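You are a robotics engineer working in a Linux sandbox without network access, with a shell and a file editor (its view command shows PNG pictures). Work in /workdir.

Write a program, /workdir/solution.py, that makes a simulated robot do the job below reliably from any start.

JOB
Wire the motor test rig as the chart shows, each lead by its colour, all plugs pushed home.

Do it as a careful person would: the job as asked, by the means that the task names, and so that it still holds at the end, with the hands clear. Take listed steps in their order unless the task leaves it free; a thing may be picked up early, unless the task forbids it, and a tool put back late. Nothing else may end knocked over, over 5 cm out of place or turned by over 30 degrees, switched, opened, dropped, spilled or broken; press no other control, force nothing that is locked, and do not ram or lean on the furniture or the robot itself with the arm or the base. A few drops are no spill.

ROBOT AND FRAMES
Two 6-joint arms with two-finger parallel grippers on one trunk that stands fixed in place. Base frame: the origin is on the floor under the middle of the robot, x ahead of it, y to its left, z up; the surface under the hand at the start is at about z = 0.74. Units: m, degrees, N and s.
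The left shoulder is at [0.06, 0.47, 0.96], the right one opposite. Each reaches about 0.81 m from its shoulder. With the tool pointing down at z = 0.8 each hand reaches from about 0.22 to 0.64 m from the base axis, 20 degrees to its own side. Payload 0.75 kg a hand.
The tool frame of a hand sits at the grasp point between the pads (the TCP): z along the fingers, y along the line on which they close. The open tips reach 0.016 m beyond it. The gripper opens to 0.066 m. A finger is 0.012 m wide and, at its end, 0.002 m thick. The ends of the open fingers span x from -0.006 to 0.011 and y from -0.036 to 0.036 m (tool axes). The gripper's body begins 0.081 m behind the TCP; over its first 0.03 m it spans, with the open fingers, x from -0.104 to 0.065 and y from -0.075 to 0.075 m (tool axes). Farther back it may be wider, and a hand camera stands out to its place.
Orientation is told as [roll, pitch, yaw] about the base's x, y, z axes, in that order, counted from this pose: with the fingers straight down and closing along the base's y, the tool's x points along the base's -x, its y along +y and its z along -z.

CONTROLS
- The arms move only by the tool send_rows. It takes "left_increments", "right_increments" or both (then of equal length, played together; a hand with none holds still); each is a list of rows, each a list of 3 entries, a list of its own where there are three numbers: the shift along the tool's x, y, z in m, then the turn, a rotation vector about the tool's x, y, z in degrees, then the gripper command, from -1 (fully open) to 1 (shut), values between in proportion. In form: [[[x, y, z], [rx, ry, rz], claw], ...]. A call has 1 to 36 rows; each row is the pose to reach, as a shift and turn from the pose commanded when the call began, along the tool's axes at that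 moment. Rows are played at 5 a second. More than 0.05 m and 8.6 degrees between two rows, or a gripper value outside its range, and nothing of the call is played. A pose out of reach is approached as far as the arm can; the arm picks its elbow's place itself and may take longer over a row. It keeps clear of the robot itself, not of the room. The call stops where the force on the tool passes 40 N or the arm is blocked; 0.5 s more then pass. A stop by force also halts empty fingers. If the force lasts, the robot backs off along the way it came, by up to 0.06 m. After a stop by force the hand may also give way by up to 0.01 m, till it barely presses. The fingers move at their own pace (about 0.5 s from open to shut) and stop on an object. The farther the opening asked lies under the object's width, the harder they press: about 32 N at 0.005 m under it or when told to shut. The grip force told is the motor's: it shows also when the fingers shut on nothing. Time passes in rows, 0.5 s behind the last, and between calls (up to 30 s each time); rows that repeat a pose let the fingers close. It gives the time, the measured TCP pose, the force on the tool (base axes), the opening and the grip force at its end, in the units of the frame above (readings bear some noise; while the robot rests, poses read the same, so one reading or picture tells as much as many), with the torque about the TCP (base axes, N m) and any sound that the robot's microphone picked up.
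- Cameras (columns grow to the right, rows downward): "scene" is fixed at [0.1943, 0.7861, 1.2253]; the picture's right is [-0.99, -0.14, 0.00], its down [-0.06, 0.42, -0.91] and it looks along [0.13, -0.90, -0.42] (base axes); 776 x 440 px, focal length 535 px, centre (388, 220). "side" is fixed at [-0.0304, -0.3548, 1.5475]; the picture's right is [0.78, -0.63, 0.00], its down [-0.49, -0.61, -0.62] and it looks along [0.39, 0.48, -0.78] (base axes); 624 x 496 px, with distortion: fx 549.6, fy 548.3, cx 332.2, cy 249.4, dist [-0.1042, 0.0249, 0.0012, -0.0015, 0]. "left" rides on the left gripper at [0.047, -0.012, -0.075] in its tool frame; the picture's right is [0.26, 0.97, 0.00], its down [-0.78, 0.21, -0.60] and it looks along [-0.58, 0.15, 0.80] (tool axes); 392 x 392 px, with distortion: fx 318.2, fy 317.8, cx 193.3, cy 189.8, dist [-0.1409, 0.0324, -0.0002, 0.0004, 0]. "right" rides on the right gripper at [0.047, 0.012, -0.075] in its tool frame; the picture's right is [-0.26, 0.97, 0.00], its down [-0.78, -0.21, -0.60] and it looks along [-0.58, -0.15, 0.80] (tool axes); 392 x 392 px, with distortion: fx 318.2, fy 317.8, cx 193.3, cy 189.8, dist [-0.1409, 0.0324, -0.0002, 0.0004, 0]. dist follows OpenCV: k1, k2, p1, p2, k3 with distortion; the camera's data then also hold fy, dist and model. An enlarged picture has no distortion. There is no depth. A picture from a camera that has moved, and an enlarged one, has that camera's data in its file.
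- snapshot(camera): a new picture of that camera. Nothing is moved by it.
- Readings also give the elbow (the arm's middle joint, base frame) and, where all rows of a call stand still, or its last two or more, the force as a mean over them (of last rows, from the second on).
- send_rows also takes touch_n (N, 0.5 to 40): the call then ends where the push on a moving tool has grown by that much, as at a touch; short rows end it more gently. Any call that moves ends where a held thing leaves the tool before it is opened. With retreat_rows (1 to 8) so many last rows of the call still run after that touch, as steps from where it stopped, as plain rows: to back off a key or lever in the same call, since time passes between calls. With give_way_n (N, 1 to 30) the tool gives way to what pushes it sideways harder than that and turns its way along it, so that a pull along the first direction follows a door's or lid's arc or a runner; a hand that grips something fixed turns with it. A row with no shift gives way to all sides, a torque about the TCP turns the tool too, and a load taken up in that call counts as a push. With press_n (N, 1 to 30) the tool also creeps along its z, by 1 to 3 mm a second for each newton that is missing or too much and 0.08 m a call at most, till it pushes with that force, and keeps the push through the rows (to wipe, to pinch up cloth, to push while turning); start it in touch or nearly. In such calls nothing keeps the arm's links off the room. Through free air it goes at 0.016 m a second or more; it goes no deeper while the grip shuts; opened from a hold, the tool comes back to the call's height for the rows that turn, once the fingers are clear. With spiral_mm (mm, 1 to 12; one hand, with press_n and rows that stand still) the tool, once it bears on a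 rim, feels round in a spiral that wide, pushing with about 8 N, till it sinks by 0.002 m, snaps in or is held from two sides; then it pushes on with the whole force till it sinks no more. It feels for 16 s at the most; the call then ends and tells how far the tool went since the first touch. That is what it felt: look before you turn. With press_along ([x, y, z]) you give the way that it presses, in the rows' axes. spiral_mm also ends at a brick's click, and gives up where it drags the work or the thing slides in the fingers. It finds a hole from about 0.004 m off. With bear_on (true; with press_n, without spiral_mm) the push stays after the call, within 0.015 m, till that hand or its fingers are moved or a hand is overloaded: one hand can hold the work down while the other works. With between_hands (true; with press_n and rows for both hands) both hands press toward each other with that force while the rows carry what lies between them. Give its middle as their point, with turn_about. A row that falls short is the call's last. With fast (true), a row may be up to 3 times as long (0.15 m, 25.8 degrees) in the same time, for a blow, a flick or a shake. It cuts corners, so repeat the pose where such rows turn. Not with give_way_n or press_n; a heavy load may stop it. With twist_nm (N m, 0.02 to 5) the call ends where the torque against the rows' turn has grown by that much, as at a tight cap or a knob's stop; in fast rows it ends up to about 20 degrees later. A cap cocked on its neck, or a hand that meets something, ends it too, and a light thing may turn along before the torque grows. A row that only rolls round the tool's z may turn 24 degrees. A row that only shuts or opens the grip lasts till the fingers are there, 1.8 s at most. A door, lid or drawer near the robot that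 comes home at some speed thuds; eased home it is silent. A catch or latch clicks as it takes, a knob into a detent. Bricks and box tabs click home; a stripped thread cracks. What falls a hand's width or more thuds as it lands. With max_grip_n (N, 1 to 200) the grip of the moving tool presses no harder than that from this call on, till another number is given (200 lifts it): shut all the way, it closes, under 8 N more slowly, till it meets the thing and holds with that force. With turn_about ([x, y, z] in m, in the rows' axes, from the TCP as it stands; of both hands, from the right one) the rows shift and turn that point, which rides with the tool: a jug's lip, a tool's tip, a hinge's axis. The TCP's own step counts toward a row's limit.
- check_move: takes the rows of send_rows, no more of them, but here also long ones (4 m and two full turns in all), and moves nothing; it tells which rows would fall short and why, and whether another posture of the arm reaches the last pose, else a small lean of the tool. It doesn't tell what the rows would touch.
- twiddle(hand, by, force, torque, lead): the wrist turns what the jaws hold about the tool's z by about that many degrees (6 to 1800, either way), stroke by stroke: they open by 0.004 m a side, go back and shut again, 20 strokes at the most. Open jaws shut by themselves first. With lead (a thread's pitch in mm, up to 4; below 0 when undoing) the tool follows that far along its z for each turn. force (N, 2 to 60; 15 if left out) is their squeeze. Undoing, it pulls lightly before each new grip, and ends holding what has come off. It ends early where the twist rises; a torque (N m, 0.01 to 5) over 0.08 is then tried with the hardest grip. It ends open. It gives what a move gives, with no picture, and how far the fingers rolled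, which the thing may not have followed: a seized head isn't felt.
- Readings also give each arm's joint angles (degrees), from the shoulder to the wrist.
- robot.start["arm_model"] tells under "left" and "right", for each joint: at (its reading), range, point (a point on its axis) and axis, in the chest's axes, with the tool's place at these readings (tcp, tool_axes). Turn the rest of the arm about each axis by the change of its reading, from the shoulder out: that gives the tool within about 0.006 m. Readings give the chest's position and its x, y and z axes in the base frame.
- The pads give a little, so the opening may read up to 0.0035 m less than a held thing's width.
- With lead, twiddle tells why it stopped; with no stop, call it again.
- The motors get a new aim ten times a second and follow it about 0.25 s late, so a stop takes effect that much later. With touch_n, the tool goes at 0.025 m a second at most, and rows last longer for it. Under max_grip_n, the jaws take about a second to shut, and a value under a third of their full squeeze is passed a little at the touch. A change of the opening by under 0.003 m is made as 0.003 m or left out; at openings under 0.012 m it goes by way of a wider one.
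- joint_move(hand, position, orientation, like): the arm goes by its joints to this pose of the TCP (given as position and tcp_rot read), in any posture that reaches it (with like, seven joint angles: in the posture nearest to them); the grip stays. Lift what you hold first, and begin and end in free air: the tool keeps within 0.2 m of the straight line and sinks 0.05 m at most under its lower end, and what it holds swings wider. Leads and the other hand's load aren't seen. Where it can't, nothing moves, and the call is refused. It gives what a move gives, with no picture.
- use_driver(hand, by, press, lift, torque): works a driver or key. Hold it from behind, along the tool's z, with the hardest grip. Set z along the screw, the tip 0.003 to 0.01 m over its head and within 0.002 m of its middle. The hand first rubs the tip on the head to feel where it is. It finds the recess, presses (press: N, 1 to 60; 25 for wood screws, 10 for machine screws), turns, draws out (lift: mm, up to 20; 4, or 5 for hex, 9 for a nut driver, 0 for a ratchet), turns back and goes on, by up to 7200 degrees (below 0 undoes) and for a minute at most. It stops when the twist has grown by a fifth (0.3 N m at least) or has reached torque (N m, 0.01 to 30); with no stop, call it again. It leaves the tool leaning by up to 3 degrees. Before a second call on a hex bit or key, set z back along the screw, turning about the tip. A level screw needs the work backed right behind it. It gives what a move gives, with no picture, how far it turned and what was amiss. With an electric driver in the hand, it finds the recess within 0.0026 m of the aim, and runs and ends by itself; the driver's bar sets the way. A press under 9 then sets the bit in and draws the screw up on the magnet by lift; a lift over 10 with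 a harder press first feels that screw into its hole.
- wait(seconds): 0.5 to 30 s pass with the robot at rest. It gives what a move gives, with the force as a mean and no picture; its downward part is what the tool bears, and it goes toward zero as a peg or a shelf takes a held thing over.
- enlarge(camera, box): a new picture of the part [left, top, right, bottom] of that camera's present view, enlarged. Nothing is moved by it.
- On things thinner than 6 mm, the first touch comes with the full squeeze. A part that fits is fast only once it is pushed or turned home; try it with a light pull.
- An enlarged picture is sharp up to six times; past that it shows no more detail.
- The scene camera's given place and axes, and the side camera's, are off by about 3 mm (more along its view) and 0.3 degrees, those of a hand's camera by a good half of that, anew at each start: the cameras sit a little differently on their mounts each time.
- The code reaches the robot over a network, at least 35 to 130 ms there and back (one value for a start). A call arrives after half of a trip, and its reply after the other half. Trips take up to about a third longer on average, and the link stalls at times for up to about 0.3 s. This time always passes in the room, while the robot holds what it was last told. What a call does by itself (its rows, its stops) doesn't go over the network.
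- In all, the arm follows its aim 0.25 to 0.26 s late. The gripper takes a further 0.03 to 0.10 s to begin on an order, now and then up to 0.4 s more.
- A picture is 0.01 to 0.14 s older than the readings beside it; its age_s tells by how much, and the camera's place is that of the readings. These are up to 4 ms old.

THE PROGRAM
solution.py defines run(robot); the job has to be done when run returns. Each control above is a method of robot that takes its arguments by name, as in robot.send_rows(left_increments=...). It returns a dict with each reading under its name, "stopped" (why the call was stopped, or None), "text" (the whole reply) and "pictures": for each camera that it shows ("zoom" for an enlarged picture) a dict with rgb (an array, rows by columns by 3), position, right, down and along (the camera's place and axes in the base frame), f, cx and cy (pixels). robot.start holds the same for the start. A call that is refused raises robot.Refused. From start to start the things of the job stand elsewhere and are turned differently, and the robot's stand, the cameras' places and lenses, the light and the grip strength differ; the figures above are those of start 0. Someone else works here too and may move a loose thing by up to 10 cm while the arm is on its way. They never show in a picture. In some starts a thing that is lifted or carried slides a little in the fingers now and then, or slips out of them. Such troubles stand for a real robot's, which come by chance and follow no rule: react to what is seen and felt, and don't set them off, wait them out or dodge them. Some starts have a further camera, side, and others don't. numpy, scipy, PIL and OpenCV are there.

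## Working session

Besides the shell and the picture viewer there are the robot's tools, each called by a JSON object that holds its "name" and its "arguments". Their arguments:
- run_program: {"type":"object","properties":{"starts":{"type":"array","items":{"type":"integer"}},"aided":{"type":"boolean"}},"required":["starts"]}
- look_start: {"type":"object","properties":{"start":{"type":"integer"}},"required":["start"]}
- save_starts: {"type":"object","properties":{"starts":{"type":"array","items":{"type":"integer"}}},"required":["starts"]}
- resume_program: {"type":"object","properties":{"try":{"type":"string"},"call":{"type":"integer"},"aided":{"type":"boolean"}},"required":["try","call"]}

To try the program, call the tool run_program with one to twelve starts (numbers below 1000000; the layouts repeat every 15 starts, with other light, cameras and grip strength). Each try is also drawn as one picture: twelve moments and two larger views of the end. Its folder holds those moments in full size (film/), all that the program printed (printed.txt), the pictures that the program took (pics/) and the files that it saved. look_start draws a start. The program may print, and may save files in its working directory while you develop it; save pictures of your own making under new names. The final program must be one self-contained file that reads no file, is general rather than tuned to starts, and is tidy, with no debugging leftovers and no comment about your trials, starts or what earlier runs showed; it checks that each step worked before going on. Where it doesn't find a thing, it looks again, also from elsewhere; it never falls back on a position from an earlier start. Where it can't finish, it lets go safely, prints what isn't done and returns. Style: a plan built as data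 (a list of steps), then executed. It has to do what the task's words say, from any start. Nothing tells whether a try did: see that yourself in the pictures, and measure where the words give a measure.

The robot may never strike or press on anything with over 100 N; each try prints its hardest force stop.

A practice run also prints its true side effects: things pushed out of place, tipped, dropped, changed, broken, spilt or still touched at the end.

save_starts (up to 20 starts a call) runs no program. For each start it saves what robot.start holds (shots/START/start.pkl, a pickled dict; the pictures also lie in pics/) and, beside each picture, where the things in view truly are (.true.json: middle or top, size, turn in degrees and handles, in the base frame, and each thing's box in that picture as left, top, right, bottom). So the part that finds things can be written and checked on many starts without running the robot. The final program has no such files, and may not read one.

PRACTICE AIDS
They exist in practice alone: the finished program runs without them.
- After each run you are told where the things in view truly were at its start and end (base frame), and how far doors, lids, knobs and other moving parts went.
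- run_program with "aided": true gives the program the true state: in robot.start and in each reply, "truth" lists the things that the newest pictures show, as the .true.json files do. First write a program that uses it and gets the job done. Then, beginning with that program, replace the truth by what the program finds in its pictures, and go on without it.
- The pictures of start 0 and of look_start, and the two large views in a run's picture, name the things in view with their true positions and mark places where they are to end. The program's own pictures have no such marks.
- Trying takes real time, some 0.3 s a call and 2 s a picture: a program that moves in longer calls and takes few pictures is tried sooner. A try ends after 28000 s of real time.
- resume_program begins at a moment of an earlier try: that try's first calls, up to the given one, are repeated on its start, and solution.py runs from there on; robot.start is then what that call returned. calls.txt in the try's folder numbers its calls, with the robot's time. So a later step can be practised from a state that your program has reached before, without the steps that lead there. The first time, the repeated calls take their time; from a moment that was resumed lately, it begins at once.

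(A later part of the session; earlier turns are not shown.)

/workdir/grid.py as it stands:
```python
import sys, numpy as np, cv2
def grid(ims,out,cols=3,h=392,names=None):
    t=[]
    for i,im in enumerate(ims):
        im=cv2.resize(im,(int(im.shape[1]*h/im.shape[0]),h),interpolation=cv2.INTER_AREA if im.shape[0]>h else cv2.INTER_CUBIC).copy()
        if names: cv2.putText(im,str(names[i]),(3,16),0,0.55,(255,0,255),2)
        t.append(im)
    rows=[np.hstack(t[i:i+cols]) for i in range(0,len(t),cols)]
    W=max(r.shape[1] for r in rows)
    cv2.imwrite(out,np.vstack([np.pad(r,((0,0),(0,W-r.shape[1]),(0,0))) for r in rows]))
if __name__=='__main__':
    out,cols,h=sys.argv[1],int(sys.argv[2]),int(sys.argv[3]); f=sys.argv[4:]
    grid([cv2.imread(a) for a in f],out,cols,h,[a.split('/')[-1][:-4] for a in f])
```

```bash
cd /workdir && sed -n 850,1230p solution.py
```

```text
                          * (0.6 + 0.4 * 0.6 ** doubt))
        scores, found = np.array(scores), []
        while len(found) < count and scores.max() > 0.35:
            turn, spot = np.unravel_index(scores.argmax(), scores.shape)
            found.append((level(*spots[spot], headings[turn]), scores.max()))
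            x, y, _ = carried(inv(found[-1][0]), spots).T
            scores[:, (np.abs(x + 0.005) < 0.03) & (np.abs(y) < 0.009)] = 0
        return found

    def plugs(self, colour, count, doubted=()):
        """Poses and scores of the likeliest lying plugs of a colour, judged by both their patch and their outline."""
        found = []
        for blob, score in self.blobs(colour, count + 2, doubted):
            fits = [(0.3, blob)]
            for (view, camera, solids), seen, _, _ in self.layers:
                in_view = self.read(seen, carried(blob, PLUG_SKIN)[None]).mean() > 0.7
                if in_view and max(share for share, _ in fits) < 0.8:
                    pose, share = fit_plug(view, inv(camera) @ blob, SCANNED, solids, tries=6 if score > 0.55 else 1)
                    fits.append((share, camera @ pose))
            share, pose = max(fits, key=lambda pair: pair[0])
            found.append((level(*pose[:2, 3], PLUG_HALF, yaw_of(pose)), 0.6 * score + 0.4 * share))
        return sorted(found, key=lambda pair: -pair[1])[:count]


# ---------------------------------------------------------------- handling plugs

OPENING, HOVER, CARRY_HEIGHT = 0.024, 0.06, 0.06
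SLIT = 0.02         # the opening with which the fingers go down beside a lying plug
EMPTY = 0.0003      # fingers that shut further than this hold nothing
RISE = 0.013        # how much higher than for a grip the fingertips clear a lying plug
SKIM = 0.004        # how far what is gripped is raised to slide it over the table
BEHIND = -0.07      # the foremost x at which a lifted plug clears those in the sockets
MISSED = 0.004      # a pin that gets no deeper than this has missed its hole
PIN_LENGTH = PLUG_TIP - PLUG_NOSE

# How to take hold of a lead: the pose of its plug or a piece of its cord, the tool's pose in that frame,
# as shifts (x, y) from there where the fingers come down and where they draw it to along the table,
# and whether they come down open, which catches a cord that hangs in the air.
Way = namedtuple("Way", "site grip landing leaving astride")


def grip_pose(tilt, along=-0.003):
    """The tool's pose in the frame of a plug that it holds, with the fingertips just clear of the table."""
    return level(along, 0, 0.002 - PLUG_HALF + 0.005 * abs(np.sin(tilt))) @ leaning(tilt) @ frame(-FINGER_TIP)


def gripped_at(grip):
    """How far along the plug the fingertips are."""
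    return carried(grip, FINGER_TIP)[0]


def drawn_back(tool, distance):
    return tool @ level(0, 0, -distance)


def raised(pose, height):
    """The pose, lifted to this height if it is lower."""
    return level(0, 0, max(0, height - pose[2, 3])) @ pose


def levelled(pose):
    return level(*pose[:3, 3], yaw_of(pose))


def unrolled(pose):
    return levelled(pose) @ twist(0, 0, 0, 0, -np.arcsin(pose[2, 0]), 0)


class Hand:
    """An arm that moves in the rig's frame. While it holds a plug, held is that plug's pose in the tool's frame."""

    def __init__(self, arm, bench):
        self.arm, self.bench = arm, bench
        self.held, self.held_width, self.lifted_from, self.sighted = None, 0.0, None, False
        # The camera judges distance poorly, which errs the pin's height: the aims to try, against the hole as seen.
        self.aims = deque([-0.0006, 0.0002, -0.0014])
        self.tug = None         # the force in N at which a move with a lead in the fingers ends

    @property
    def pose(self):
        return self.bench.tool(self.arm)

    def ease(self, *goals):
        return min(self.arm.ease(self.bench.rig @ goal) for goal in goals)

    def go(self, *goals, stride=0.025, within=0.008, **limits):
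        """Move the tool through the poses, and on to the last until it is there."""
        for _ in range(3):
            ran = self.arm.follow([self.bench.reading_for(self.arm, goal) for goal in goals], stride, **limits)
            if self.held is not None and self.arm.width < 0.55 * self.held_width:
                self.held = None
                raise Failed("the plug slipped out of the fingers")
            if not ran:
                raise Failed("the %s arm was stopped" % self.arm.name)
            miss, goals = gap(self.pose, goals[-1]), goals[-1:]
            if norm(miss[:3]) < within and norm(miss[3:]) < 2 * DEG:
                return
            if norm(self.arm.force) > (7 if norm(miss[:3]) > 0.012 else 18):
                raise Failed("the %s hand is held up" % self.arm.name)
        if norm(miss[:3]) > 0.01 or norm(miss[3:]) > 5 * DEG:
            raise Failed("the %s arm does not get there" % self.arm.name)

    def fly(self, *goals, stride=0.035, **limits):
        """Move the tool through free air."""
        route = self.arm.route(*[self.bench.rig @ goal for goal in (self.pose, *goals)])
        self.go(*[inv(self.bench.rig) @ pose for pose in route], stride=stride, **limits)

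    def travel(self, goal, opening):
        """Move the empty hand over the leads to a pose, and open it so far on the way."""
        self.arm.set_opening(opening, at_once=False)
        self.fly(raised(self.pose, 0.09), raised(goal, 0.09), goal)

    def move_plug(self, *poses, **options):
        self.go(*[pose @ inv(self.held) for pose in poses], **options)

    def look(self, around=None, size=200, **options):
        """Take a picture, enlarged about a point if one is given, and learn from the boxes in it."""
        arm, bench = self.arm, self.bench
        view = arm.look(None if around is None else carried(inv(self.pose @ arm.mount), around), size)
        screens = bench.seated_solids(bench.tool(arm, view) @ arm.mount)
        if self.held is not None:
            screens += [(shape, inv(arm.mount) @ self.held) for shape in (*PLUG_SHAPES, PLUG_CORD)]
        self.sighted = bench.sight(arm, view, screens, **options) is not None
        camera = bench.tool(arm, view) @ arm.mount
        boxes = [(shape, inv(camera) @ bench.box(index)) for index, shape in enumerate(BOX_SHAPES)]
        return Sighting(view, camera, arm.fingers() + bench.seated_solids(camera) + boxes)

    def locate(self, plug, colour):
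        """Look closely at a plug that lies flat on the table or else propped on a cord; returns its pose."""
        self.look()
        view, camera, solids = self.look(plug[:3, 3])
        pose, share = fit_plug(view, inv(camera) @ plug, LYING, solids, tries=4)
        found = levelled(camera @ pose)
        if share < 0.8:
            _, other = fit_plug(view, inv(camera) @ found @ level(0, 0, 0, np.pi), LYING, solids, tries=3)
            if other > max(share + 0.1, 0.7):
                raise Misread("the %s plug lies the other way round" % colour)
            pose, other = fit_plug(view, inv(camera) @ plug, PROPPED, solids, tries=10)
            if other > share + 0.12:
                found, share = raised(unrolled(camera @ pose), PLUG_HALF), other
        if share < 0.55:
            raise Misread("the %s plug is not where it was seen" % colour)
        return found

    def come_down(self, site, way):
        """Come down to just above a grip; as a rule shut, so that hanging cords are pushed aside and none is caught."""
        above = level(0, 0, RISE) @ site @ way.grip
        beside = level(*way.landing, 0) @ above
        self.arm.set_opening(OPENING if way.astride else 0)
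        self.go(drawn_back(beside, 0.035), beside, above, stride=0.008, within=0.003)
        self.arm.set_opening(SLIT)

    def close_at(self, tools, least, most=0.0128):
        """Close the fingers on something whose width lies between these limits, at the first pose that has it."""
        for tool in tools:
            self.go(tool, stride=0.008, within=0.003)
            self.arm.set_opening(0)
            if self.arm.width >= most:
                raise Failed("the fingers closed on too much")
            if self.arm.width > least:
                return
            self.arm.set_opening(SLIT)      # even shut fingers trap a cord that is higher up between them
        raise Failed("the fingers closed on too little")

    def close_on(self, plug, grip, **limits):
        self.close_at([plug @ grip], 0.009, **limits)
        self.held, self.held_width, self.lifted_from = inv(grip), self.arm.width, None

    def slide(self, way, height):
        """Draw what is gripped along the table, out from under any cords, and end so much higher."""
        tool, shifts = self.pose, ((*way.landing, SKIM), (*way.leaving, SKIM), (*way.leaving, height))
        self.go(level(0, 0, SKIM) @ tool)
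        self.go(*[level(*shift) @ tool for shift in shifts], stride=0.004, touch_n=self.tug)

    def drag(self, way, colour, top):
        """Move a lead on the table by its plug or its cord."""
        site = way.site
        self.travel(drawn_back(site @ way.grip, HOVER), OPENING)
        if site[2, 3] < PLUG_HALF:
            top.add(self.look())
            cord = top.cord_near(colour, site)
            site = cord if self.bench.room(cord @ way.grip, OPENING) > 0.001 else site
        else:
            with suppress(Misread):
                site = self.locate(site, colour)
        self.come_down(site, way)
        self.close_at([level(0, 0, rise) @ site @ way.grip for rise in (0, 0.011, 0.022)], EMPTY)
        self.slide(way, 0.003)
        self.let_go()

    def pick_up(self, way, colour):
        """Take a plug off the table."""
        self.travel(drawn_back(way.site @ way.grip, HOVER), OPENING)
        plug = self.locate(way.site, colour)
        self.come_down(plug, way)
        plug = self.locate(plug, colour)
        self.close_on(plug, way.grip)
        self.slide(way, 0.03)
        self.lifted_from = level(*way.leaving, 0) @ levelled(plug)
        view = self.look((self.pose @ self.held)[:3, 3]).view
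        if self.check_hold(view) and colour_of(view, inv(self.arm.mount) @ self.held) != colour:
            raise Misread("the plug that was taken is not the %s one" % colour)

    def check_hold(self, view):
        """Measure how the plug sits in the fingers; tells whether that worked."""
        for scale, tries in ((0.5, 1), (1.5, 8)):
            pose, share = fit_plug(view, inv(self.arm.mount) @ self.held, HELD * scale, self.arm.fingers(), tries)
            if share > 0.8:
                break
        if share > 0.55:
            self.held = self.arm.mount @ pose
        return share > 0.55

    def carry(self, goal, via_y=None):
        """Bring the plug to a pose, first to the side and then ahead, so that its twin stays behind."""
        start, yaw = levelled(self.pose @ self.held), yaw_of(goal)
        x, y = min(goal[0, 3], BEHIND), goal[1, 3] if via_y is None else via_y
        poses = (raised(start, CARRY_HEIGHT), level(min(start[0, 3], x), y, CARRY_HEIGHT, yaw),
                 level(x, y, CARRY_HEIGHT, yaw), level(x, goal[1, 3], CARRY_HEIGHT, yaw), goal)
        self.fly(*[pose @ inv(self.held) for pose in poses], stride=0.02, touch_n=self.tug)

    def before(self, name, distance):
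        """The pose of a plug whose pin ends so far before a socket."""
        return self.bench.socket(name) @ level(-PLUG_TIP - distance, 0, self.aims[0])

    def tip_error(self, name):
        """Where the pin's tip is and how it is turned, against the mouth of a socket."""
        mouth, tip = (pose @ level(PLUG_TIP, 0, 0) for pose in (self.before(name, 0), self.pose @ self.held))
        return gap(np.eye(4), inv(mouth) @ tip)

    def check_tip(self):
        """Measure the boxes' places and the hold on the plug anew; tells whether the plug was made out."""
        self.look()
        return self.check_hold(self.look(carried(self.pose @ self.held, np.array([PLUG_NOSE, 0, 0]))).view)

    def line_up(self, name):
        """Bring the pin's tip just before the socket's hole, always from behind; tells whether it is in line."""
        for distance in (0.013, 0.004, None):
            seen = self.check_tip()
            tool = self.bench.seat(name) @ inv(self.held)
            if (gripped_at(inv(self.held)) < -0.014 or self.ease(tool) < -5 * DEG
                    or self.bench.room(tool, self.arm.width) < 0.002):
                raise Failed("the plug sits badly in the fingers")
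            if distance:
                self.move_plug(self.before(name, distance), stride=0.008)
        return seen and norm(self.tip_error(name)[1:3]) < 0.0025

    def press(self, name, force):
        """Push the held plug straight along the socket's axis."""
        arm, bench = self.arm, self.bench
        depth = self.tip_error(name)[0] + 0.001 * (force > 1)
        goal = bench.reading_for(arm, self.before(name, -depth) @ inv(self.held))
        push = (bench.rig @ bench.socket(name))[:3, 0] * force
        lever = goal[:3, :3] @ carried(self.held, np.array([PLUG_TIP, 0, 0]))
        ran = arm.follow([goal], 0.003, np.r_[push, np.cross(lever, push)])
        return ran

    def push_home(self, name):
        """Push ever harder till the plug is home or has plainly missed the hole; tells whether it snapped in."""
        self.arm.snapped = False
        for force in (3, 6, 10, 14, 18, 22, 25, 28, 31):
            ran, depth = self.press(name, force), self.tip_error(name)[0]
            if not ran or self.arm.snapped or (force >= 10 and depth < MISSED) or (force >= 18 and depth > PIN_LENGTH):
                break
        self.press(name, force / 2)
        self.press(name, 0.5)
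        return self.arm.snapped

    def insert(self, name):
        """Put the held plug home; the hand starts a little way before the socket."""
        for _ in range(4):
            if self.line_up(name):
                self.move_plug(self.before(name, -0.002), stride=0.004)
                if self.push_home(name) or (self.check_tip() and self.tip_error(name)[0] > PIN_LENGTH - 0.001):
                    return
                self.aims.rotate(-1 if self.tip_error(name)[0] < MISSED else 1)     # higher if it missed, else lower
            self.move_plug(self.before(name, 0.026), stride=0.006)
        raise Failed("the plug does not go into %s" % name)

    def let_go(self):
        """Draw the hand back, open unless it came down shut and still is."""
        self.held = None
        if self.arm.width > EMPTY:
            self.arm.set_opening(OPENING)
        self.go(drawn_back(self.pose, HOVER), stride=0.015)

    def lay_down(self, spot):
        self.move_plug(raised(spot, 0.025), raised(spot, PLUG_HALF + 0.001), stride=0.01)
        self.let_go()

    def seated(self, name):
        """The pose in which a plug of the right colour is seen in a socket, or None."""
        self.look()
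        view, camera, _ = self.look(self.bench.seat(name)[:3, 3], 160)
        seat, pose, share = inv(camera) @ self.bench.seat(name), None, -1.0
        screens = self.arm.fingers() + self.bench.seated_solids(camera, but=name)
        for out in np.arange(0.0005, PIN_LENGTH, 0.0025):
            other, found = fit_plug(view, seat @ level(-out, 0, 0), SEATED, screens, 2, [PLUG_BODY, PLUG_SLEEVE])
            if found > share + 0.04:
                pose, share = other, found
        if share > (0.5 if name in self.bench.filled else 0.65) and colour_of(view, pose) == COLOUR_FOR[name]:
            return camera @ pose
        return None

    def push_again(self, name, plug):
        """Take hold of a plug that sticks out of a socket below the hand, and push it home."""
        grip = grip_pose(30 * DEG)
        self.go(drawn_back(levelled(plug) @ grip, 0.02), stride=0.008, within=0.003)
        self.close_on(levelled(plug), grip, most=0.018)     # it may have rolled onto its corners
        self.push_home(name)
        self.let_go()


# ---------------------------------------------------------------- choosing how to take a plug

Choice = namedtuple("Choice", "merit risk hand way")

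LIFTING_TILTS = (30, 25, 35, 20, 40, 15, 10)        # degrees; what a plug can be pushed home with
DRAGGING_TILTS = (10, 25, 35, -5, -20)
LANDINGS, SHIFTS = (np.array([point[:2] for point in lattice((-reach, -reach, 0), (reach, reach, 0), step)
                              if norm(point) < reach + 0.004]) for reach, step in ((0.016, 0.008), (0.072, 0.012)))
ABOVE_NOSE = lattice((0.0, -0.008, 0.008), (PLUG_TIP + 0.003, 0.008, 0.032), 0.004)
AT_WAIST = lattice((-0.014, -0.015, 0.002), (0.008, 0.015, 0.012), 0.005)
SURROUNDINGS = lattice((-0.03, -0.022, 0.004), (PLUG_TIP, 0.022, 0.032), 0.005)
LEAST_EASE = -3 * DEG
LEVERING = 14                                       # the risk of bearing on a seated plug's cord


def shaft(tool, half_width, low, high):
    """Points that fill the fingers' way down to a pose, between two heights."""
    tips = carried(tool, FINGER_TIP + lattice((-0.005, -half_width, 0), (0.005, half_width, 0), 0.004))
    rises = np.arange(low, high, 0.004) - tips[:, 2:]
    return (tips[:, None] + rises[..., None] * tool[:3, 2] / tool[2, 2]).reshape(-1, 3)


class Approach:
    """Weighs the ways to take one plug so that no other lead gets between the fingers or onto the plug."""

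    def __init__(self, hands, top, colour, plug, tried):
        self.hands, self.bench, self.top = hands, hands[0].bench, top
        self.colour, self.plug, self.tried = colour, plug, tried

    def risks(self, points, shifts=np.zeros((1, 2)), start=None):
        """What it costs that other leads may run through the points after each shift, or on the way from a start."""
        path = shifts[:, None] if start is None else np.linspace(start, shifts, 14, axis=1)
        moved = points + np.dstack([path, np.zeros(path.shape[:2])])[:, :, None]
        chances = self.top.risk(self.colour, moved.reshape(len(shifts), -1, 3), self.bench)
        return 25 * np.maximum(chances - 0.2, 0)

    def is_open(self):
        """Whether the plug can plainly be taken and lifted where it lies."""
        return self.risks(carried(self.plug, SURROUNDINGS))[0] < 3

    def lifting_grips(self):
        for tilt, along in product(LIFTING_TILTS, (-0.003, -0.008, 0.002)):
            yield 500 * abs(along + 0.003) + 0.3 * abs(tilt - 30), self.plug, grip_pose(tilt * DEG, along)

    def dragging_grips(self):
        trail = self.top.cord(self.colour, self.plug)
        sites = [(0, self.plug)] + [(2 + 0.4 * k + 8 * (1 - share), level(0, 0, -0.002) @ pose)
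                                    for k, (pose, share) in enumerate(trail) if share > 0.5]
        for (cost, site), tilt, turn in product(sites, DRAGGING_TILTS, (0, np.pi)):
            yield cost + 0.1 * abs(tilt - 10), site, level(0, 0, 0, turn) @ grip_pose(tilt * DEG, 0)

    def rated(self, grips, goals):
        """Those of the grips for which there is room, with their full costs and the risk of catching a cord."""
        for cost, site, grip in grips:
            tool, along = site @ grip, gripped_at(grip)
            room = min([self.bench.room(drawn_back(tool, back), OPENING) for back in (0, 0.02, 0.04, HOVER)]
                       + [self.bench.room(goal @ grip, 2 * PLUG_HALF) - 0.003 for goal in goals])
            if room > 0.001:
                inner = 0.009 if site is self.plug else 0.005
                clutter = sum(self.top.share(CHART, site, along - 0.008, along + 0.008, side * inner, side * 0.014)
                              for side in (-1, 1))
                low, high = (self.risks(shaft(tool, SLIT / 2 + 0.002, *heights))[0]
                             for heights in ((0.003, 0.016), (0.016, 0.037)))
                repeats = sum(norm(gap(tool, way.site @ way.grip) * (1, 1, 1, 0.1, 0.1, 0.1)) < 0.005
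                              for way in self.tried)
                yield (cost + 20 * clutter + max(0, 5 - 1000 * room) + 3 * repeats,
                       low + 0.5 * high + LEVERING * self.bench.levers(tool, SLIT), site, grip)
```

```bash
cd /workdir && sed -n 1230,1570p solution.py
```

```text
    def cheapest(self, hand, tool, shifts, risks, costs, rises):
        """The best of the shifts at which the hand can stand, its risk and its other cost."""
        best = shifts[0], 0, np.inf
        for k in (risks + costs).argsort():
            if risks[k] + costs[k] >= sum(best[1:]):
                break
            tools = [level(*shifts[k], rise) @ tool for rise in rises]
            risk = risks[k] + LEVERING * self.bench.levers(tools[0], 2 * PLUG_HALF)
            if (risk + costs[k] < sum(best[1:]) and min(self.bench.room(pose, OPENING) for pose in tools) > 0.001
                    and hand.ease(*tools) > LEAST_EASE):
                best = shifts[k], risk, costs[k]
        return best

    def landing(self, hand, tool):
        """Where the fingers come down."""
        risks = self.risks(shaft(level(0, 0, RISE) @ tool, 0.002, RISE, 0.037), LANDINGS)
        return self.cheapest(hand, tool, LANDINGS, risks, 150 * norm(LANDINGS, axis=1), (RISE, HOVER))

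    def leaving(self, hand, site, tool, landing, dragging):
        """Where to lift the plug, or where to drag it so that it lies free and near neither boxes nor robot."""
        arm = site[:2, 3] - self.plug[:2, 3]
        pulled = np.maximum(SHIFTS @ arm, 0)[:, None] * arm / (arm @ arm + 1e-9)
        bend = 40 * norm(arm) ** 3          # how far the cord bends aside before the plug follows
        moves = pulled + (SHIFTS - pulled) * np.maximum(1 - bend / (norm(SHIFTS - pulled, axis=1)[:, None] + 1e-9), 0)
        x = self.plug[0, 3] + moves[:, 0]
        zones = ((0.4, ABOVE_NOSE), (0.4, AT_WAIST), (0.2, SURROUNDINGS)) if dragging else ((1, ABOVE_NOSE),)
        risks = (self.risks(shaft(tool, 0.002, 0.008, 0.037), SHIFTS, landing)
                 + sum(weight * self.risks(carried(self.plug, zone), moves) for weight, zone in zones))
        costs = 60 * norm(SHIFTS - landing, axis=1) + (400 if dragging else 1000) * np.maximum(x - BEHIND, 0)
        if dragging:
            costs += 200 * np.maximum(-0.14 - x, 0) + 500 * np.maximum(0.025 - norm(moves, axis=1), 0)
        for name in self.bench.filled.intersection(CHART[self.colour]):
            stretch = norm(site[:2, 3] + SHIFTS - self.bench.seat(name)[:2, 3], axis=1) + norm(arm)
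            costs += 500 * np.maximum(stretch - LEAD_LENGTH + 0.01, 0)
        return self.cheapest(hand, tool, SHIFTS, risks, costs, (0, 0.04))

    def best(self, goals=(), dragging=False):
        """The best hand and way to lift the plug and bring it to the goals, or to drag it clear; or None."""
        best, grips = None, self.rated(self.dragging_grips() if dragging else self.lifting_grips(), goals)
        for (cost, risk, site, grip), hand in product(sorted(grips, key=lambda row: row[0] + row[1]), self.hands):
            if best and best.merit > 10 - cost - risk:
                break
            ease = hand.ease(*[pose @ grip for pose in (*goals, site)], drawn_back(site @ grip, HOVER))
            if ease > LEAST_EASE:
                landing, risk_in, cost_in = self.landing(hand, site @ grip)
                leaving, risk_out, cost_out = self.leaving(hand, site, site @ grip, landing, dragging)
                merit = min(ease / DEG, 10) - cost - cost_in - cost_out - risk - risk_in - risk_out
                if merit > (best.merit if best else -np.inf):
                    astride = site is not self.plug and risk + risk_in < 2
                    best = Choice(merit, risk + risk_in + risk_out, hand, Way(site, grip, landing, leaving, astride))
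        return best


# ---------------------------------------------------------------- the job

STATIONS = (0.27, 0.15, 0.04, -0.04, -0.15, -0.27)      # the y from which the table is scanned
LEG = 0.125                                             # from the back of a plug to the middle of its lead
SPREAD = 0.13                                           # how far apart a lead's ends lie without dragging each other
RISKY = 8                                               # the risk from which a plug is first dragged clear
TUG = 9                                                 # N; the pull on a lead that tells that it has caught


def parking_pose(arm):
    return level(0.24, 0.38 * arm.side, 0.97) @ leaning(5 * DEG)


class Job:
    """The steps that a plan is made of."""

    def __init__(self, robot):
        self.robot, self.arms = robot, [Arm(robot, "left"), Arm(robot, "right")]
        self.bench, self.hands, self.busy = None, [], None
        self.last_seen, self.crossings, self.pushed_again, self.home = {}, set(), set(), set()
        self.lifts, self.drags, self.doubted = ({colour: [] for colour in CHART} for _ in range(3))

    def use(self, hand):
        """Park the hand that has been at work, unless it is this one."""
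        if self.busy not in (None, hand):
            arm = self.busy.arm
            arm.follow(arm.route(arm.pose, self.bench.rig @ raised(self.busy.pose, 0.14), parking_pose(arm)), 0.035)
            arm.unwind()
        self.busy = hand
        return hand

    def visit(self, goals, opening):
        """Bring a hand to the first of the poses that either can reach with ease; returns that hand."""
        goal, hand = max(product(goals, sorted(self.hands, key=lambda hand: hand is not self.busy)),
                         key=lambda pair: min(pair[1].ease(pair[0]), 3 * DEG))
        self.use(hand).travel(goal, opening)
        return hand

    def park(self):
        self.use(None)

    def fixed_views(self):
        names = [name for name in ("scene", "side") if name in self.robot.start["pictures"]]
        return [(View(reply["pictures"][name]), []) for name in names
                for reply in (self.robot.start, self.robot.snapshot(camera=name))]

    def hand_views(self):
        views = []
        for arm in self.arms:
            for y in (0.22, 0.06):
                arm.follow(arm.route(arm.pose, level(0.29, y * arm.side, 0.98) @ leaning(18 * DEG)), 0.035)
                views.append((arm.look(), arm.fingers()))
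            arm.follow(arm.route(arm.pose, parking_pose(arm)), 0.035)
        return views

    def find_rig(self, cameras):
        """Find the row of boxes roughly, by the "fixed" cameras or by those on the "hands"."""
        for arm in self.arms:
            arm.follow([parking_pose(arm)], 0.04)
            arm.find_mount()
        row, share = find_row(self.fixed_views() if cameras == "fixed" else self.hand_views())
        if share < 0.4:
            raise Failed("the rig is not to be seen")
        self.bench = Bench(self.arms, row)
        self.hands = [Hand(arm, self.bench) for arm in self.arms]

    def calibrate(self, side):
        """Let a hand look at the boxes, from low down only once it has seen them, to learn its arm's errors."""
        hand, own, good = self.use(self.hands[side < 0]), 1 - side, 0
        for index, back, y, z, tilt, yaw in ((own, 0.14, 0, 0.13, 25, 0), (own, 0.09, -0.02, 0.07, 30, 0),
                                             (1, 0.15, 0.09, 0.12, 30, -10), (1, 0.11, 0.04, 0.07, 33, 0)):
            if z < 0.1 and not good:
                continue
            goal = self.bench.box(index) @ level(-back, y * side, z, yaw * side * DEG) @ leaning(tilt * DEG)
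            while hand.ease(goal) < 0 and goal[1, 3] * side < 0.2 and index == 1:
                goal = level(0, 0.02 * side, 0) @ goal
            hand.fly(goal)
            if not hand.arm.mount_found:
                hand.arm.find_mount()
            hand.look(tries=12, needed=0.62 if good else 0.75)
            good += hand.sighted
        if good < 2:
            raise Failed("the %s hand does not see the boxes" % hand.arm.name)

    def scan(self, top, y, x=-0.17):
        goals = [level(x - 0.012 * k, np.clip(y, -0.33, 0.33), 0.17) @ leaning((3 * k - 10) * DEG) for k in range(7)]
        top.add(self.visit(goals, WIDEST).look())

    def survey(self):
        top = TopView()
        for y in STATIONS[::-1]:
            self.scan(top, y)
        self.last_seen = {colour: [pose for pose, score in top.plugs(colour, 2) if score > 0.5] for colour in CHART}
        self.crossings = top.crossings()

    def wiring_order(self):
        """The leads in an order in which none drags one that lies on it, and finished ones cover few loose plugs."""
        ys = {colour: [self.bench.socket(name)[1, 3] for name in names] for colour, names in CHART.items()}

        def cover(colour, plug):
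            left, right = ys[colour]
            vertex = (-0.05 - np.sqrt(LEG ** 2 - ((left - right) / 2) ** 2), (left + right) / 2)
            corners = np.array([(0, left), (-0.05, left), vertex, (-0.05, right), (0, right)], np.float32)
            inside = cv2.pointPolygonTest(corners, tuple(plug[:2, 3]), True)
            return ramp(abs(inside), 0.035, 0.01) + 0.3 * (inside > 0)

        def harm(first, later):
            travel = max((abs(plug[1, 3] - np.mean(ys[first])) for plug in self.last_seen[first]), default=0.1)
            drags = (later, first) in self.crossings
            return sum(cover(first, plug) for plug in self.last_seen[later]) + 15 * travel * drags

        return min(permutations(CHART), key=lambda order: sum(harm(*pair) for pair in combinations(order, 2)))

    def find_loose(self, colour, count):
        """At most so many plugs of a colour that lie on the table, from left to right, and the map that shows them."""
        top, found = TopView(), []
        near = np.mean([pose[1, 3] for pose in self.last_seen[colour] or map(self.bench.socket, CHART[colour])])
        stations = sorted(STATIONS, key=lambda y: abs(y - near))
        places = [(near, -0.17)] + [(y, x) for ys in (stations[:3], stations[3:]) for x in (-0.17, -0.24) for y in ys]
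        for k, place in enumerate(places):
            self.scan(top, *place)
            found = top.plugs(colour, count, self.doubted[colour])
            if sum(score > (0.78 if k < 3 else 0.66) for _, score in found) == count:
                break
        plugs = sorted([pose for pose, score in found if score > 0.5], key=lambda pose: -pose[1, 3])
        if not plugs:
            raise Failed("no loose %s plug is to be seen" % colour)
        self.last_seen[colour] = plugs
        return plugs, top

    def choose(self, colour, names):
        """Which loose plug to take next, for which socket and how; without a choice if it has to be moved first."""
        plugs, top = self.find_loose(colour, len(names))
        tried = self.lifts[colour] + self.drags[colour]
        approaches = [Approach(self.hands, top, colour, plug, tried) for plug in plugs]
        if not all(approach.is_open() for approach in approaches):
            for y, x in ((0.07, -0.19), (-0.06, -0.12)):
                self.scan(top, np.mean([plug[1, 3] for plug in plugs]) + y, x)
        options = []
        for name, approach, twin in zip(names, approaches * 2, (plugs * 2)[len(plugs) - 1::-1] * 2):
            seat = self.bench.seat(name)
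            choice = approach.best([seat, seat @ level(-0.05, 0, 0)])
            spread = (seat[1, 3] - twin[1, 3]) * (1 if name == names[0] else -1)
            options.append(((choice.merit if choice else -25) - 50 * max(3 * (SPREAD - spread), spread - SPREAD),
                            name, approach, choice))
        return max(options, key=lambda option: option[0])[1:]

    def pick_up(self, colour, choice):
        choice.hand.tug = min(TUG + 4 * len(self.lifts[colour]), 30)
        self.lifts[colour].append(choice.way)
        try:
            self.use(choice.hand).pick_up(choice.way, colour)
        except Misread:
            self.doubted[colour].append(choice.way.site)
            raise

    def drag_clear(self, approach):
        """Draw a plug out from under other leads or away from the boxes; tells whether there was a way to."""
        colour, choice = approach.colour, approach.best(dragging=True)
        if choice:
            choice.hand.tug = min(TUG + 2 * len(self.drags[colour]), 20)
            self.drags[colour].append(choice.way)
            self.use(choice.hand).drag(choice.way, colour, approach.top)
        return bool(choice)

    def bring_within_reach(self, approach, choice, name):
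        """Lay a plug on a free spot from which it is easier to take to its socket; tells whether there was one."""
        colour, plug, seat, grip = approach.colour, approach.plug, self.bench.seat(name), grip_pose(20 * DEG)
        spots = [level(x, y + shift, PLUG_HALF, yaw * DEG) for x in (-0.1, -0.13, -0.16) for shift in (0, -0.025, 0.025)
                 for y in (plug[1, 3], inv(self.bench.rig)[1, 3], seat[1, 3]) for yaw in (0, -45, 45)]

        def worth(spot):
            rest = level(*spot[:3, 3], (yaw_of(spot) + yaw_of(plug)) / 2)       # the cord turns it back half way
            ease = max(hand.ease(rest @ grip, seat @ grip) for hand in self.hands)
            clutter = approach.top.share(CHART.keys() - {colour}, rest, -0.04, 0.04, -0.03, 0.03)
            return 5 * min(ease, 5 * DEG) - 3 * clutter - norm(gap(plug, spot)[:3])

        spot = max((spot for spot in spots if choice.hand.ease(spot @ choice.way.grip) > 0), key=worth, default=None)
        if spot is not None:
            self.pick_up(colour, choice)
            choice.hand.carry(raised(spot, 0.04))
            choice.hand.lay_down(spot)
            self.last_seen[colour] = [spot]
        return spot is not None

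    def connect(self, colour):
        """Put one of a lead's loose plugs into one of its empty sockets."""
        names = [name for name in CHART[colour] if name not in self.bench.filled]
        if not names:
            return
        for _ in range(5):
            name, approach, direct = self.choose(colour, names)
            choice = direct or approach.best()
            bearable = RISKY + 5 * (len(self.drags[colour]) - len(self.lifts[colour]))
            if not (choice and choice.risk < bearable) and self.drag_clear(approach):
                continue
            if direct:
                break
            if not (choice and self.bring_within_reach(approach, choice, name) or self.drag_clear(approach)):
                self.doubted[colour].append(approach.plug)
                raise Failed("the %s plug lies where no hand can take it" % colour)
        else:
            raise Failed("the %s plug cannot be brought to %s" % (colour, name))
        hand, y, via_y = choice.hand, self.bench.seat(name)[1, 3], None
        self.pick_up(colour, choice)
        twins = [plug[1, 3] for plug in self.last_seen[colour] if plug is not approach.plug]
        if twins and approach.plug[0, 3] < -0.08:
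            via_y = max(y, twins[0] + 0.12) if name == names[0] else min(y, twins[0] - 0.12)
            if hand.ease(level(BEHIND, via_y, CARRY_HEIGHT) @ inv(hand.held)) < 0:
                via_y = None
        hand.carry(hand.before(name, 0.026), via_y)
        hand.insert(name)
        self.bench.filled.add(name)
        self.lifts[colour], self.drags[colour], self.doubted[colour] = [], [], []
        self.last_seen[colour] = [level(0, np.clip(twin, y - 0.18, y + 0.18), 0) for twin in twins]
        hand.let_go()

    def inspect(self, name):
        """Look whether a socket's plug is there and home, and push it again if it sticks out."""
        self.home.discard(name)
        for tilts in ((25, 20, 30), (15, 10, 20), (35, 30, 20)):
            goals = [drawn_back(self.bench.seat(name) @ grip_pose(tilt * DEG), HOVER) for tilt in tilts]
            hand = self.visit(goals, OPENING)
            plug = hand.seated(name)
            if plug is not None:
                break
        else:
            self.bench.filled.discard(name)
            return
        self.bench.filled.add(name)
        if (inv(self.bench.seat(name)) @ plug)[0, 3] < (-0.0014 if name in self.pushed_again else -0.0008):
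            hand.push_again(name, plug)
            self.pushed_again.add(name)
            raise Failed("the plug in %s stood out and was pushed again" % name)
        self.home.add(name)

    def recover(self):
        """Lay down what the working hand holds, and park the hand."""
        hand = self.busy
        with suppress(Failed, self.robot.Refused):
            if hand and hand.held is not None and hand.lifted_from is not None:
                plug = hand.pose @ hand.held
                hand.move_plug(level(np.clip(-0.057 - plug[0, 3], -0.045, 0), 0, 0) @ plug, stride=0.008)
                hand.carry(raised(hand.lifted_from, 0.04))
                hand.lay_down(hand.lifted_from)
        with suppress(Failed, self.robot.Refused):
            if hand and (hand.held is not None or hand.pose[2, 3] < 0.07):
                hand.let_go()
        with suppress(self.robot.Refused):
            self.park()


def execute(job, plan, each_needed=False):
    """Run the steps in turn, each up to three times; tells whether it got to the end."""
    for step, *arguments in plan:
        for _ in range(3):
            try:
                step(job, *arguments)
                break
            except (Failed, job.robot.Refused, np.linalg.LinAlgError, cv2.error) as trouble:
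                print("Step %s: %s." % (" ".join(map(str, [step.__name__, *arguments])), trouble))
                job.recover()
        else:
            if each_needed:
                return False
    return True


def run(robot):
    job = Job(robot)
    openings = [[(Job.find_rig, cameras), (Job.calibrate, 1), (Job.calibrate, -1), (Job.survey,)]
                for cameras in ("fixed", "hands")]
    if any(execute(job, plan, each_needed=True) for plan in openings):
        order = job.wiring_order()
        plan = [(Job.connect, colour) for colour in order for _ in CHART[colour]]
        plan += [(Job.inspect, name) for name in reversed(SOCKETS)]
        for _ in range(4):
            execute(job, plan)
            if job.home == set(SOCKETS):
                break
    execute(job, [(Job.park,)])
    for name in SOCKETS:
        if name not in job.home:
            print("Not done: no %s plug is home in %s." % (COLOUR_FOR[name], name))
```

```bash
cd /workdir && cat src/z_dev.py && cat build.sh ed.py && ls runs | tail -22 && grep -n '# dev$' src/f_hand.py src/g_job.py | cut -c1-220
```

```text
# ======== development hooks (not part of the final program)
import os, pickle, sys, time, traceback
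np.set_printoptions(precision=4, suppress=True, linewidth=170)
_LOG = []
_T = {"t": 0.0, "calls": 0}
def log(*a):
    with open("dev.txt", "a") as f:
        print("[%3d %5.0fs]" % (_T["calls"], _T["t"]), *a, file=f)
def mm(v): return np.round(np.asarray(v) * 1e3, 1)
def six(v): return "%s mm %s deg" % (mm(v[:3]), np.round(np.degrees(v[3:]), 1))
class _Spy:
    def __init__(self, robot): self._r = robot; self.start = robot.start; self.truth = robot.start.get("truth"); self.Refused = robot.Refused
    def __getattr__(self, name):
        def call(**k):
            o = getattr(self._r, name)(**k)
            _T["calls"] += 1; _T["t"] = o.get("time") or _T["t"]
            if o.get("truth"): self.truth = _T["truth"] = o["truth"]
            _LOG.append((name, k, {a: b for a, b in o.items() if a not in ("pictures", "text")}))
            if o.get("stopped"): log("STOP", o["stopped"])
            extra = [l for l in o["text"].split("\n") if not l.startswith(("time", "left_", "right_", "chest", "taken", "left joints", "right joints", "stops so far", "head ")) and "f, cx and cy" not in l and l != o.get("stopped")]
            if extra: log("TEXT", extra)
            return o
        return call
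def truth_plugs(colour=None):
    t = _T.get("truth") or []
    t = t["things"] if isinstance(t, dict) else t
    return [inv(_T["bench"].rig) @ level(*a["centre"], (a["yaw"] + 90) * DEG) @ level(-0.003, 0, 0) for a in t
            if "banana" in a["name"] and (colour is None or a["name"].startswith(colour))]
def truth_gap(pose, colour=None):
    T = truth_plugs(colour)
    if not T: return ""
    g = min((gap(t, pose) for t in T), key=lambda g: norm(g[:3]))
    return "TRUE%s %.0f" % (np.round(g[:3] * 1e3).astype(int), g[5] / DEG)
def save_top(top):
    os.makedirs("tops", exist_ok=True)
    cls = sum(top.maps[c][..., None] * np.array(k) for c, k in dict(red=(0, 0, 255), yellow=(0, 255, 255), blue=(255, 80, 0), black=(255, 255, 255)).items()).clip(0, 255).astype(np.uint8)
    cls[sum(l.seen for l in top.layers) == 0] = 60
    cv2.imwrite("tops/%03d.png" % _T["calls"], np.ascontiguousarray(cls.transpose(1, 0, 2)[::-1, ::-1]))
    v, cam, solids = top.layers[-1].sighting
    pickle.dump(dict(view={k: x for k, x in vars(v).items() if k != "tones"}, camera=cam, solids=[(s.points, p) for s, p in solids], n=len(top.layers),
                     truth={c: truth_plugs(c) for c in CHART}, filled=set(_T["bench"].filled), rig=_T["bench"].rig), open("tops/%03d.pkl" % _T["calls"], "wb"))
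_fit = fit
_N = [0]
def overlay(view, shapes, poses, screens=(), margin=0.001):
    im = cv2.resize(view.rgb[..., ::-1], None, fx=2, fy=2, interpolation=cv2.INTER_CUBIC)
    for shape, pose in zip(shapes, poses):
        p, _ = view.outline(shape, pose, 5)
        if len(p):
            p = carried(pose, p); uv = view.project(p); h = hidden(p, screens, margin)
            for u, hh in zip(uv[view.shows(uv)], h[view.shows(uv)]):
                cv2.circle(im, tuple(np.round(u * 2 + .5).astype(int)), 1, (0, 255, 0) if hh else (255, 0, 255), -1)
    return im
_best_fit = best_fit
def best_fit(view, shapes, poses_of, mean, covariance, screens, tries):
    r = _best_fit(view, shapes, poses_of, mean, covariance, screens, tries)
    if sys._getframe(2).f_code.co_name == "plugs": return r
    _N[0] += 1
    kind = "box" if len(shapes) > 5 else "plug"
    os.makedirs("fits", exist_ok=True)
    name = "fits/%03d_%03d_%s" % (_T["calls"], _N[0], kind)
    cv2.imwrite(name + ".jpg", overlay(view, shapes, poses_of(r.state), screens, 0.0008), [cv2.IMWRITE_JPEG_QUALITY, 70])
    log("   fit", name[5:], "%.2f of %d" % (share_found(r), r.counts.sum()), ("%s/%s" % (r.support.astype(int), r.counts.astype(int))) if kind == "plug" else "")
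    return r
_run = run
def run(robot):
    try:
        _run(_Spy(robot))
    except Exception:
        log(traceback.format_exc()); print(traceback.format_exc()[-600:])
    finally:
        pickle.dump(dict(start={a: b for a, b in robot.start.items()}, log=_LOG), open("log.pkl", "wb"))
#!/bin/bash
cd /workdir
cat src/[a-y]_*.py > lib.py
cat lib.py $1 src/z_dev.py > solution.py
python3 -c "import ast;ast.parse(open('/workdir/solution.py').read())"
def sub(path, old, new, count=1):
    s=open(path).read()
    assert s.count(old)>=1, (path, old[:60])
    open(path,'w').write(s.replace(old,new,count))
def between(path, a, b, new):
    s=open(path).read(); i=s.index(a); j=s.index(b,i)
    open(path,'w').write(s[:i]+new+s[j:])
032_start163
032_start172
033_start127
033_start142
033_start172
033_start187
034_start190
034_start191
034_start192
034_start193
034_start194
034_start196
034_start197
034_start198
035_start195
035_start199
035_start200
035_start201
035_start202
035_start203
035_start204
036_start202
src/f_hand.py:74:            log("   go", self.arm.name, mm(goals[-1][:3, 3]), "miss", six(miss), np.round(self.arm.angles / DEG), self.arm.force)  # dev
src/f_hand.py:118:            log("  flat %.2f propped %.2f" % (share, other), six(gap(np.eye(4), inv(plug) @ camera @ pose)))  # dev
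src/f_hand.py:121:        log("  lying %.2f" % share, six(gap(plug, found)), "z", mm(found[2, 3]), truth_gap(found, colour))  # dev
src/f_hand.py:139:            log("  width", self.arm.width)  # dev
src/f_hand.py:192:        log("  held %.2f" % share, six(gap(np.eye(4), inv(self.held) @ self.arm.mount @ pose)), truth_gap(self.pose @ self.arm.mount @ pose))  # dev
src/f_hand.py:223:            log("  tip", six(self.tip_error(name)), seen, self.sighted)  # dev
src/f_hand.py:240:        log("  press", force, six(self.tip_error(name)), arm.force, arm.width, arm.snapped)  # dev
src/f_hand.py:261:                log("  no snap", six(self.tip_error(name)))  # dev
src/f_hand.py:287:        log("  seated %s %.2f" % (name, share), six(gap(np.eye(4), inv(seat) @ pose)), colour_of(view, pose), truth_gap(self.bench.seat(name)))  # dev
src/g_job.py:121:                    _parts = np.round([risk, risk_in, risk_out], 1).tolist()  # dev
src/g_job.py:122:        log("choose", "drag" * dragging, mm(self.plug[:2, 3]), "%.0f" % (yaw_of(self.plug) / DEG), best and ("%.1f r%s %s tilt %.0f along %.0f" % (best.merit, _parts, best.hand.arm.name, np.arcsin(best.w
src/g_job.py:187:        log("row", row, share, [arm.mount_found for arm in self.arms])  # dev
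src/g_job.py:192:        _T["bench"] = self.bench  # dev
src/g_job.py:215:        save_top(top)  # dev
src/g_job.py:308:            log("relay to", mm(spot[:3, 3]), yaw_of(spot) / DEG, worth(spot))  # dev
src/g_job.py:320:        log("=== connect", colour, names)  # dev
src/g_job.py:334:        log("--> ", name)  # dev
src/g_job.py:393:                log("FAILED", step.__name__, arguments, trouble)  # dev
src/g_job.py:407:        log("plan", order)  # dev
```

```bash
cd /workdir && cat rolltest.py; d=$(ls -d runs/*202* | head -1); echo $d; ls $d; cat $d/printed.txt | cut -c1-160; wc -l $d/calls.txt
```

```text
from rowtest import *
run='runs/035_start202/pics/'
for n in (346,352,427,434,496,503,565,572,644,651,838,909,979,1044,1488,1494):
    v=pic(run+'%03d_zoom.png'%n)
    cam=v.told; ray=cam[:3,:3]@np.r_[(np.array(v.rgb.shape[1::-1])/2-v.centre)/v.focal,1]
    p=cam[:3,3]+ray*(0.747-cam[2,3])/ray[2]
    out=[]
    for roll in (0,15,30,45,-30,-15):
        best=(0,None)
        for dy in(-10,0,10):
            yaw=np.arctan2(cam[1,0],cam[0,0])+np.pi/2*1+dy*DEG
            for flip in(0,np.pi):
                ax=cam[:3,2]
                if np.cos(yaw+flip)*ax[0]+np.sin(yaw+flip)*ax[1]<0: continue
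                g=level(*p,yaw+flip+15*DEG*0)@twist(0,0,0,roll*DEG,0,0)
                pose,s=fit_plug(v,inv(cam)@g,np.array([.005,.005,.006,2*DEG,6*DEG,9*DEG]),[],tries=3)
                if s>best[0]: best=(s,pose)
        out.append('%d:%.2f'%(roll,best[0]))
    print(n,*out)
runs/035_start202
calls.txt
film
film.png
pics
printed.txt
solution.py
Step connect blue: the plug sits badly in the fingers.
Step connect blue: the fingers closed on too much.
Step connect blue: the fingers closed on too much.
Step connect blue: the left hand is held up.
Step connect blue: the fingers closed on too much.
Step connect blue: the fingers closed on too much.
Step connect blue: the fingers closed on too much.
Step connect blue: the left hand is held up.
Step connect blue: the left hand is held up.
Step connect blue: the fingers closed on too much.
Step connect blue: the left hand is held up.
Step connect blue: the fingers closed on too much.
Step connect blue: the fingers closed on too much.
Step connect blue: the fingers closed on too much.
Step connect blue: the fingers closed on too much.
Step connect blue: the fingers closed on too much.
Step connect blue: the fingers closed on too little.
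1675 runs/035_start202/calls.txt
```

```bash
cd /workdir && cat src/f_hand.py | sed -n 100,200p | cut -c1-150; sed -n 1,3p runs/035_start202/calls.txt | cut -c1-200; sed -n 255,362p runs/035_start202/calls.txt | cut -c1-70 | awk '{printf "%s | ", $0; if (NR%3==0) print ""}'
```

```text
        if self.held is not None:
            screens += [(shape, inv(arm.mount) @ self.held) for shape in (*PLUG_SHAPES, PLUG_CORD)]
        self.sighted = bench.sight(arm, view, screens, **options) is not None
        camera = bench.tool(arm, view) @ arm.mount
        boxes = [(shape, inv(camera) @ bench.box(index)) for index, shape in enumerate(BOX_SHAPES)]
        return Sighting(view, camera, arm.fingers() + bench.seated_solids(camera) + boxes)

    def locate(self, plug, colour):
        """Look closely at a plug that lies flat on the table or else propped on a cord; returns its pose."""
        self.look()
        view, camera, solids = self.look(plug[:3, 3])
        pose, share = fit_plug(view, inv(camera) @ plug, LYING, solids, tries=4)
        found = levelled(camera @ pose)
        if share < 0.8:
            _, other = fit_plug(view, inv(camera) @ found @ level(0, 0, 0, np.pi), LYING, solids, tries=3)
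            if other > max(share + 0.1, 0.7):
                raise Misread("the %s plug lies the other way round" % colour)
            pose, other = fit_plug(view, inv(camera) @ plug, PROPPED, solids, tries=10)
            log("  flat %.2f propped %.2f" % (share, other), six(gap(np.eye(4), inv(plug) @ camera @ pose)))  # dev
            if other > share + 0.12:
                found, share = raised(unrolled(camera @ pose), PLUG_HALF), other
        log("  lying %.2f" % share, six(gap(plug, found)), "z", mm(found[2, 3]), truth_gap(found, colour))  # dev
        if share < 0.55:
            raise Misread("the %s plug is not where it was seen" % colour)
        return found

    def come_down(self, site, way):
        """Come down to just above a grip; as a rule shut, so that hanging cords are pushed aside and none is caught."""
        above = level(0, 0, RISE) @ site @ way.grip
        beside = level(*way.landing, 0) @ above
        self.arm.set_opening(OPENING if way.astride else 0)
        self.go(drawn_back(beside, 0.035), beside, above, stride=0.008, within=0.003)
        self.arm.set_opening(SLIT)

    def close_at(self, tools, least, most=0.0128):
        """Close the fingers on something whose width lies between these limits, at the first pose that has it."""
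        for tool in tools:
            self.go(tool, stride=0.008, within=0.003)
            self.arm.set_opening(0)
            log("  width", self.arm.width)  # dev
            if self.arm.width >= most:
                raise Failed("the fingers closed on too much")
            if self.arm.width > least:
                return
            self.arm.set_opening(SLIT)      # even shut fingers trap a cord that is higher up between them
        raise Failed("the fingers closed on too little")

    def close_on(self, plug, grip, **limits):
        self.close_at([plug @ grip], 0.009, **limits)
        self.held, self.held_width, self.lifted_from = inv(grip), self.arm.width, None

    def slide(self, way, height):
        """Draw what is gripped along the table, out from under any cords, and end so much higher."""
        tool, shifts = self.pose, ((*way.landing, SKIM), (*way.leaving, SKIM), (*way.leaving, height))
        self.go(level(0, 0, SKIM) @ tool)
        self.go(*[level(*shift) @ tool for shift in shifts], stride=0.004, touch_n=self.tug)

    def drag(self, way, colour, top):
        """Move a lead on the table by its plug or its cord."""
        site = way.site
        self.travel(drawn_back(site @ way.grip, HOVER), OPENING)
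        if site[2, 3] < PLUG_HALF:
            top.add(self.look())
            cord = top.cord_near(colour, site)
            site = cord if self.bench.room(cord @ way.grip, OPENING) > 0.001 else site
        else:
            with suppress(Misread):
                site = self.locate(site, colour)
        self.come_down(site, way)
        self.close_at([level(0, 0, rise) @ site @ way.grip for rise in (0, 0.011, 0.022)], EMPTY)
        self.slide(way, 0.003)
        self.let_go()

    def pick_up(self, way, colour):
        """Take a plug off the table."""
        self.travel(drawn_back(way.site @ way.grip, HOVER), OPENING)
        plug = self.locate(way.site, colour)
        self.come_down(plug, way)
        plug = self.locate(plug, colour)
        self.close_on(plug, way.grip)
        self.slide(way, 0.03)
        self.lifted_from = level(*way.leaving, 0) @ levelled(plug)
        view = self.look((self.pose @ self.held)[:3, 3]).view
        if self.check_hold(view) and colour_of(view, inv(self.arm.mount) @ self.held) != colour:
            raise Misread("the plug that was taken is not the %s one" % colour)

    def check_hold(self, view):
        """Measure how the plug sits in the fingers; tells whether that worked."""
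        for scale, tries in ((0.5, 1), (1.5, 8)):
            pose, share = fit_plug(view, inv(self.arm.mount) @ self.held, HELD * scale, self.arm.fingers(), tries)
            if share > 0.8:
                break
        log("  held %.2f" % share, six(gap(np.eye(4), inv(self.held) @ self.arm.mount @ pose)), truth_gap(self.pose @ self.arm.mount @ pose))  # dev
        if share > 0.55:
            self.held = self.arm.mount @ pose
        return share > 0.55

    def carry(self, goal, via_y=None):
        """Bring the plug to a pose, first to the side and then ahead, so that its twin stays behind."""
        start, yaw = levelled(self.pose @ self.held), yaw_of(goal)
        x, y = min(goal[0, 3], BEHIND), goal[1, 3] if via_y is None else via_y
1 2.2 s send_rows
2 2.3 s snapshot
3 4.8 s send_rows
255 416.4 s snapshot | 256 421.7 s send_rows | 257 425.2 s send_rows | 
258 426.2 s send_rows | 259 426.3 s snapshot | 260 430.0 s send_rows | 
261 433.4 s send_rows | 262 433.5 s snapshot | 263 440.9 s send_rows | 
264 441.0 s snapshot | 265 441.2 s enlarge | 266 442.8 s send_rows | 
267 445.0 s send_rows | 268 446.0 s send_rows | 269 447.6 s send_rows | 
270 447.7 s snapshot | 271 447.8 s enlarge | 272 449.4 s send_rows | 
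273 450.8 s send_rows | 274 451.8 s send_rows | 275 455.6 s send_rows | 
276 455.7 s enlarge | 277 469.7 s send_rows | 278 469.9 s snapshot | 
279 470.1 s enlarge | 280 471.4 s send_rows | 281 483.4 s send_rows | 
282 485.4 s send_rows | 283 486.8 s send_rows | 284 488.6 s send_rows | 
285 494.7 s send_rows | 286 498.5 s send_rows | 287 498.6 s snapshot | 
288 502.4 s send_rows | 289 503.4 s send_rows | 290 503.5 s snapshot | 
291 509.9 s send_rows | 292 513.4 s send_rows | 293 513.5 s snapshot | 
294 521.4 s send_rows | 295 524.2 s send_rows | 296 524.3 s snapshot | 
297 531.6 s send_rows | 298 534.9 s send_rows | 299 535.0 s snapshot | 
300 538.5 s send_rows | 301 541.9 s send_rows | 302 542.9 s send_rows | 
303 543.0 s snapshot | 304 552.8 s send_rows | 305 552.9 s snapshot | 
306 553.1 s enlarge | 307 556.0 s send_rows | 308 558.2 s send_rows | 
309 559.3 s send_rows | 310 560.7 s send_rows | 311 560.8 s snapshot | 
312 561.0 s enlarge | 313 564.3 s send_rows | 314 565.5 s send_rows | 
315 566.6 s send_rows | 316 568.0 s send_rows | 317 569.2 s send_rows | 
318 571.0 s send_rows | 319 577.1 s send_rows | 320 580.9 s send_rows | 
321 581.9 s send_rows | 322 582.0 s snapshot | 323 586.6 s send_rows | 
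324 587.6 s send_rows | 325 587.7 s snapshot | 326 595.3 s send_rows | 
327 598.7 s send_rows | 328 598.8 s snapshot | 329 606.8 s send_rows | 
330 609.7 s send_rows | 331 609.8 s snapshot | 332 617.1 s send_rows | 
333 617.3 s snapshot | 334 620.6 s send_rows | 335 624.0 s send_rows | 
336 624.2 s snapshot | 337 637.0 s send_rows | 338 643.5 s send_rows | 
339 644.5 s send_rows | 340 644.6 s snapshot | 341 646.1 s send_rows | 
342 648.7 s send_rows | 343 650.1 s send_rows | 344 651.3 s send_rows | 
345 652.5 s send_rows | 346 653.6 s send_rows | 347 655.0 s send_rows | 
348 656.0 s send_rows | 349 658.6 s send_rows | 350 660.0 s send_rows | 
351 661.8 s send_rows | 352 666.7 s send_rows | 353 667.7 s send_rows | 
354 667.8 s snapshot | 355 671.6 s send_rows | 356 672.7 s send_rows | 
357 672.8 s snapshot | 358 679.9 s send_rows | 359 683.3 s send_rows | 
360 683.4 s snapshot | 361 690.5 s send_rows | 362 693.6 s send_rows | 
```

```bash
cd /workdir && python3 grid.py v/a.png 4 330 runs/035_start202/pics/{346,352,427,434,565,572,1488,1494}_zoom.png
```

```text
(no output)
```

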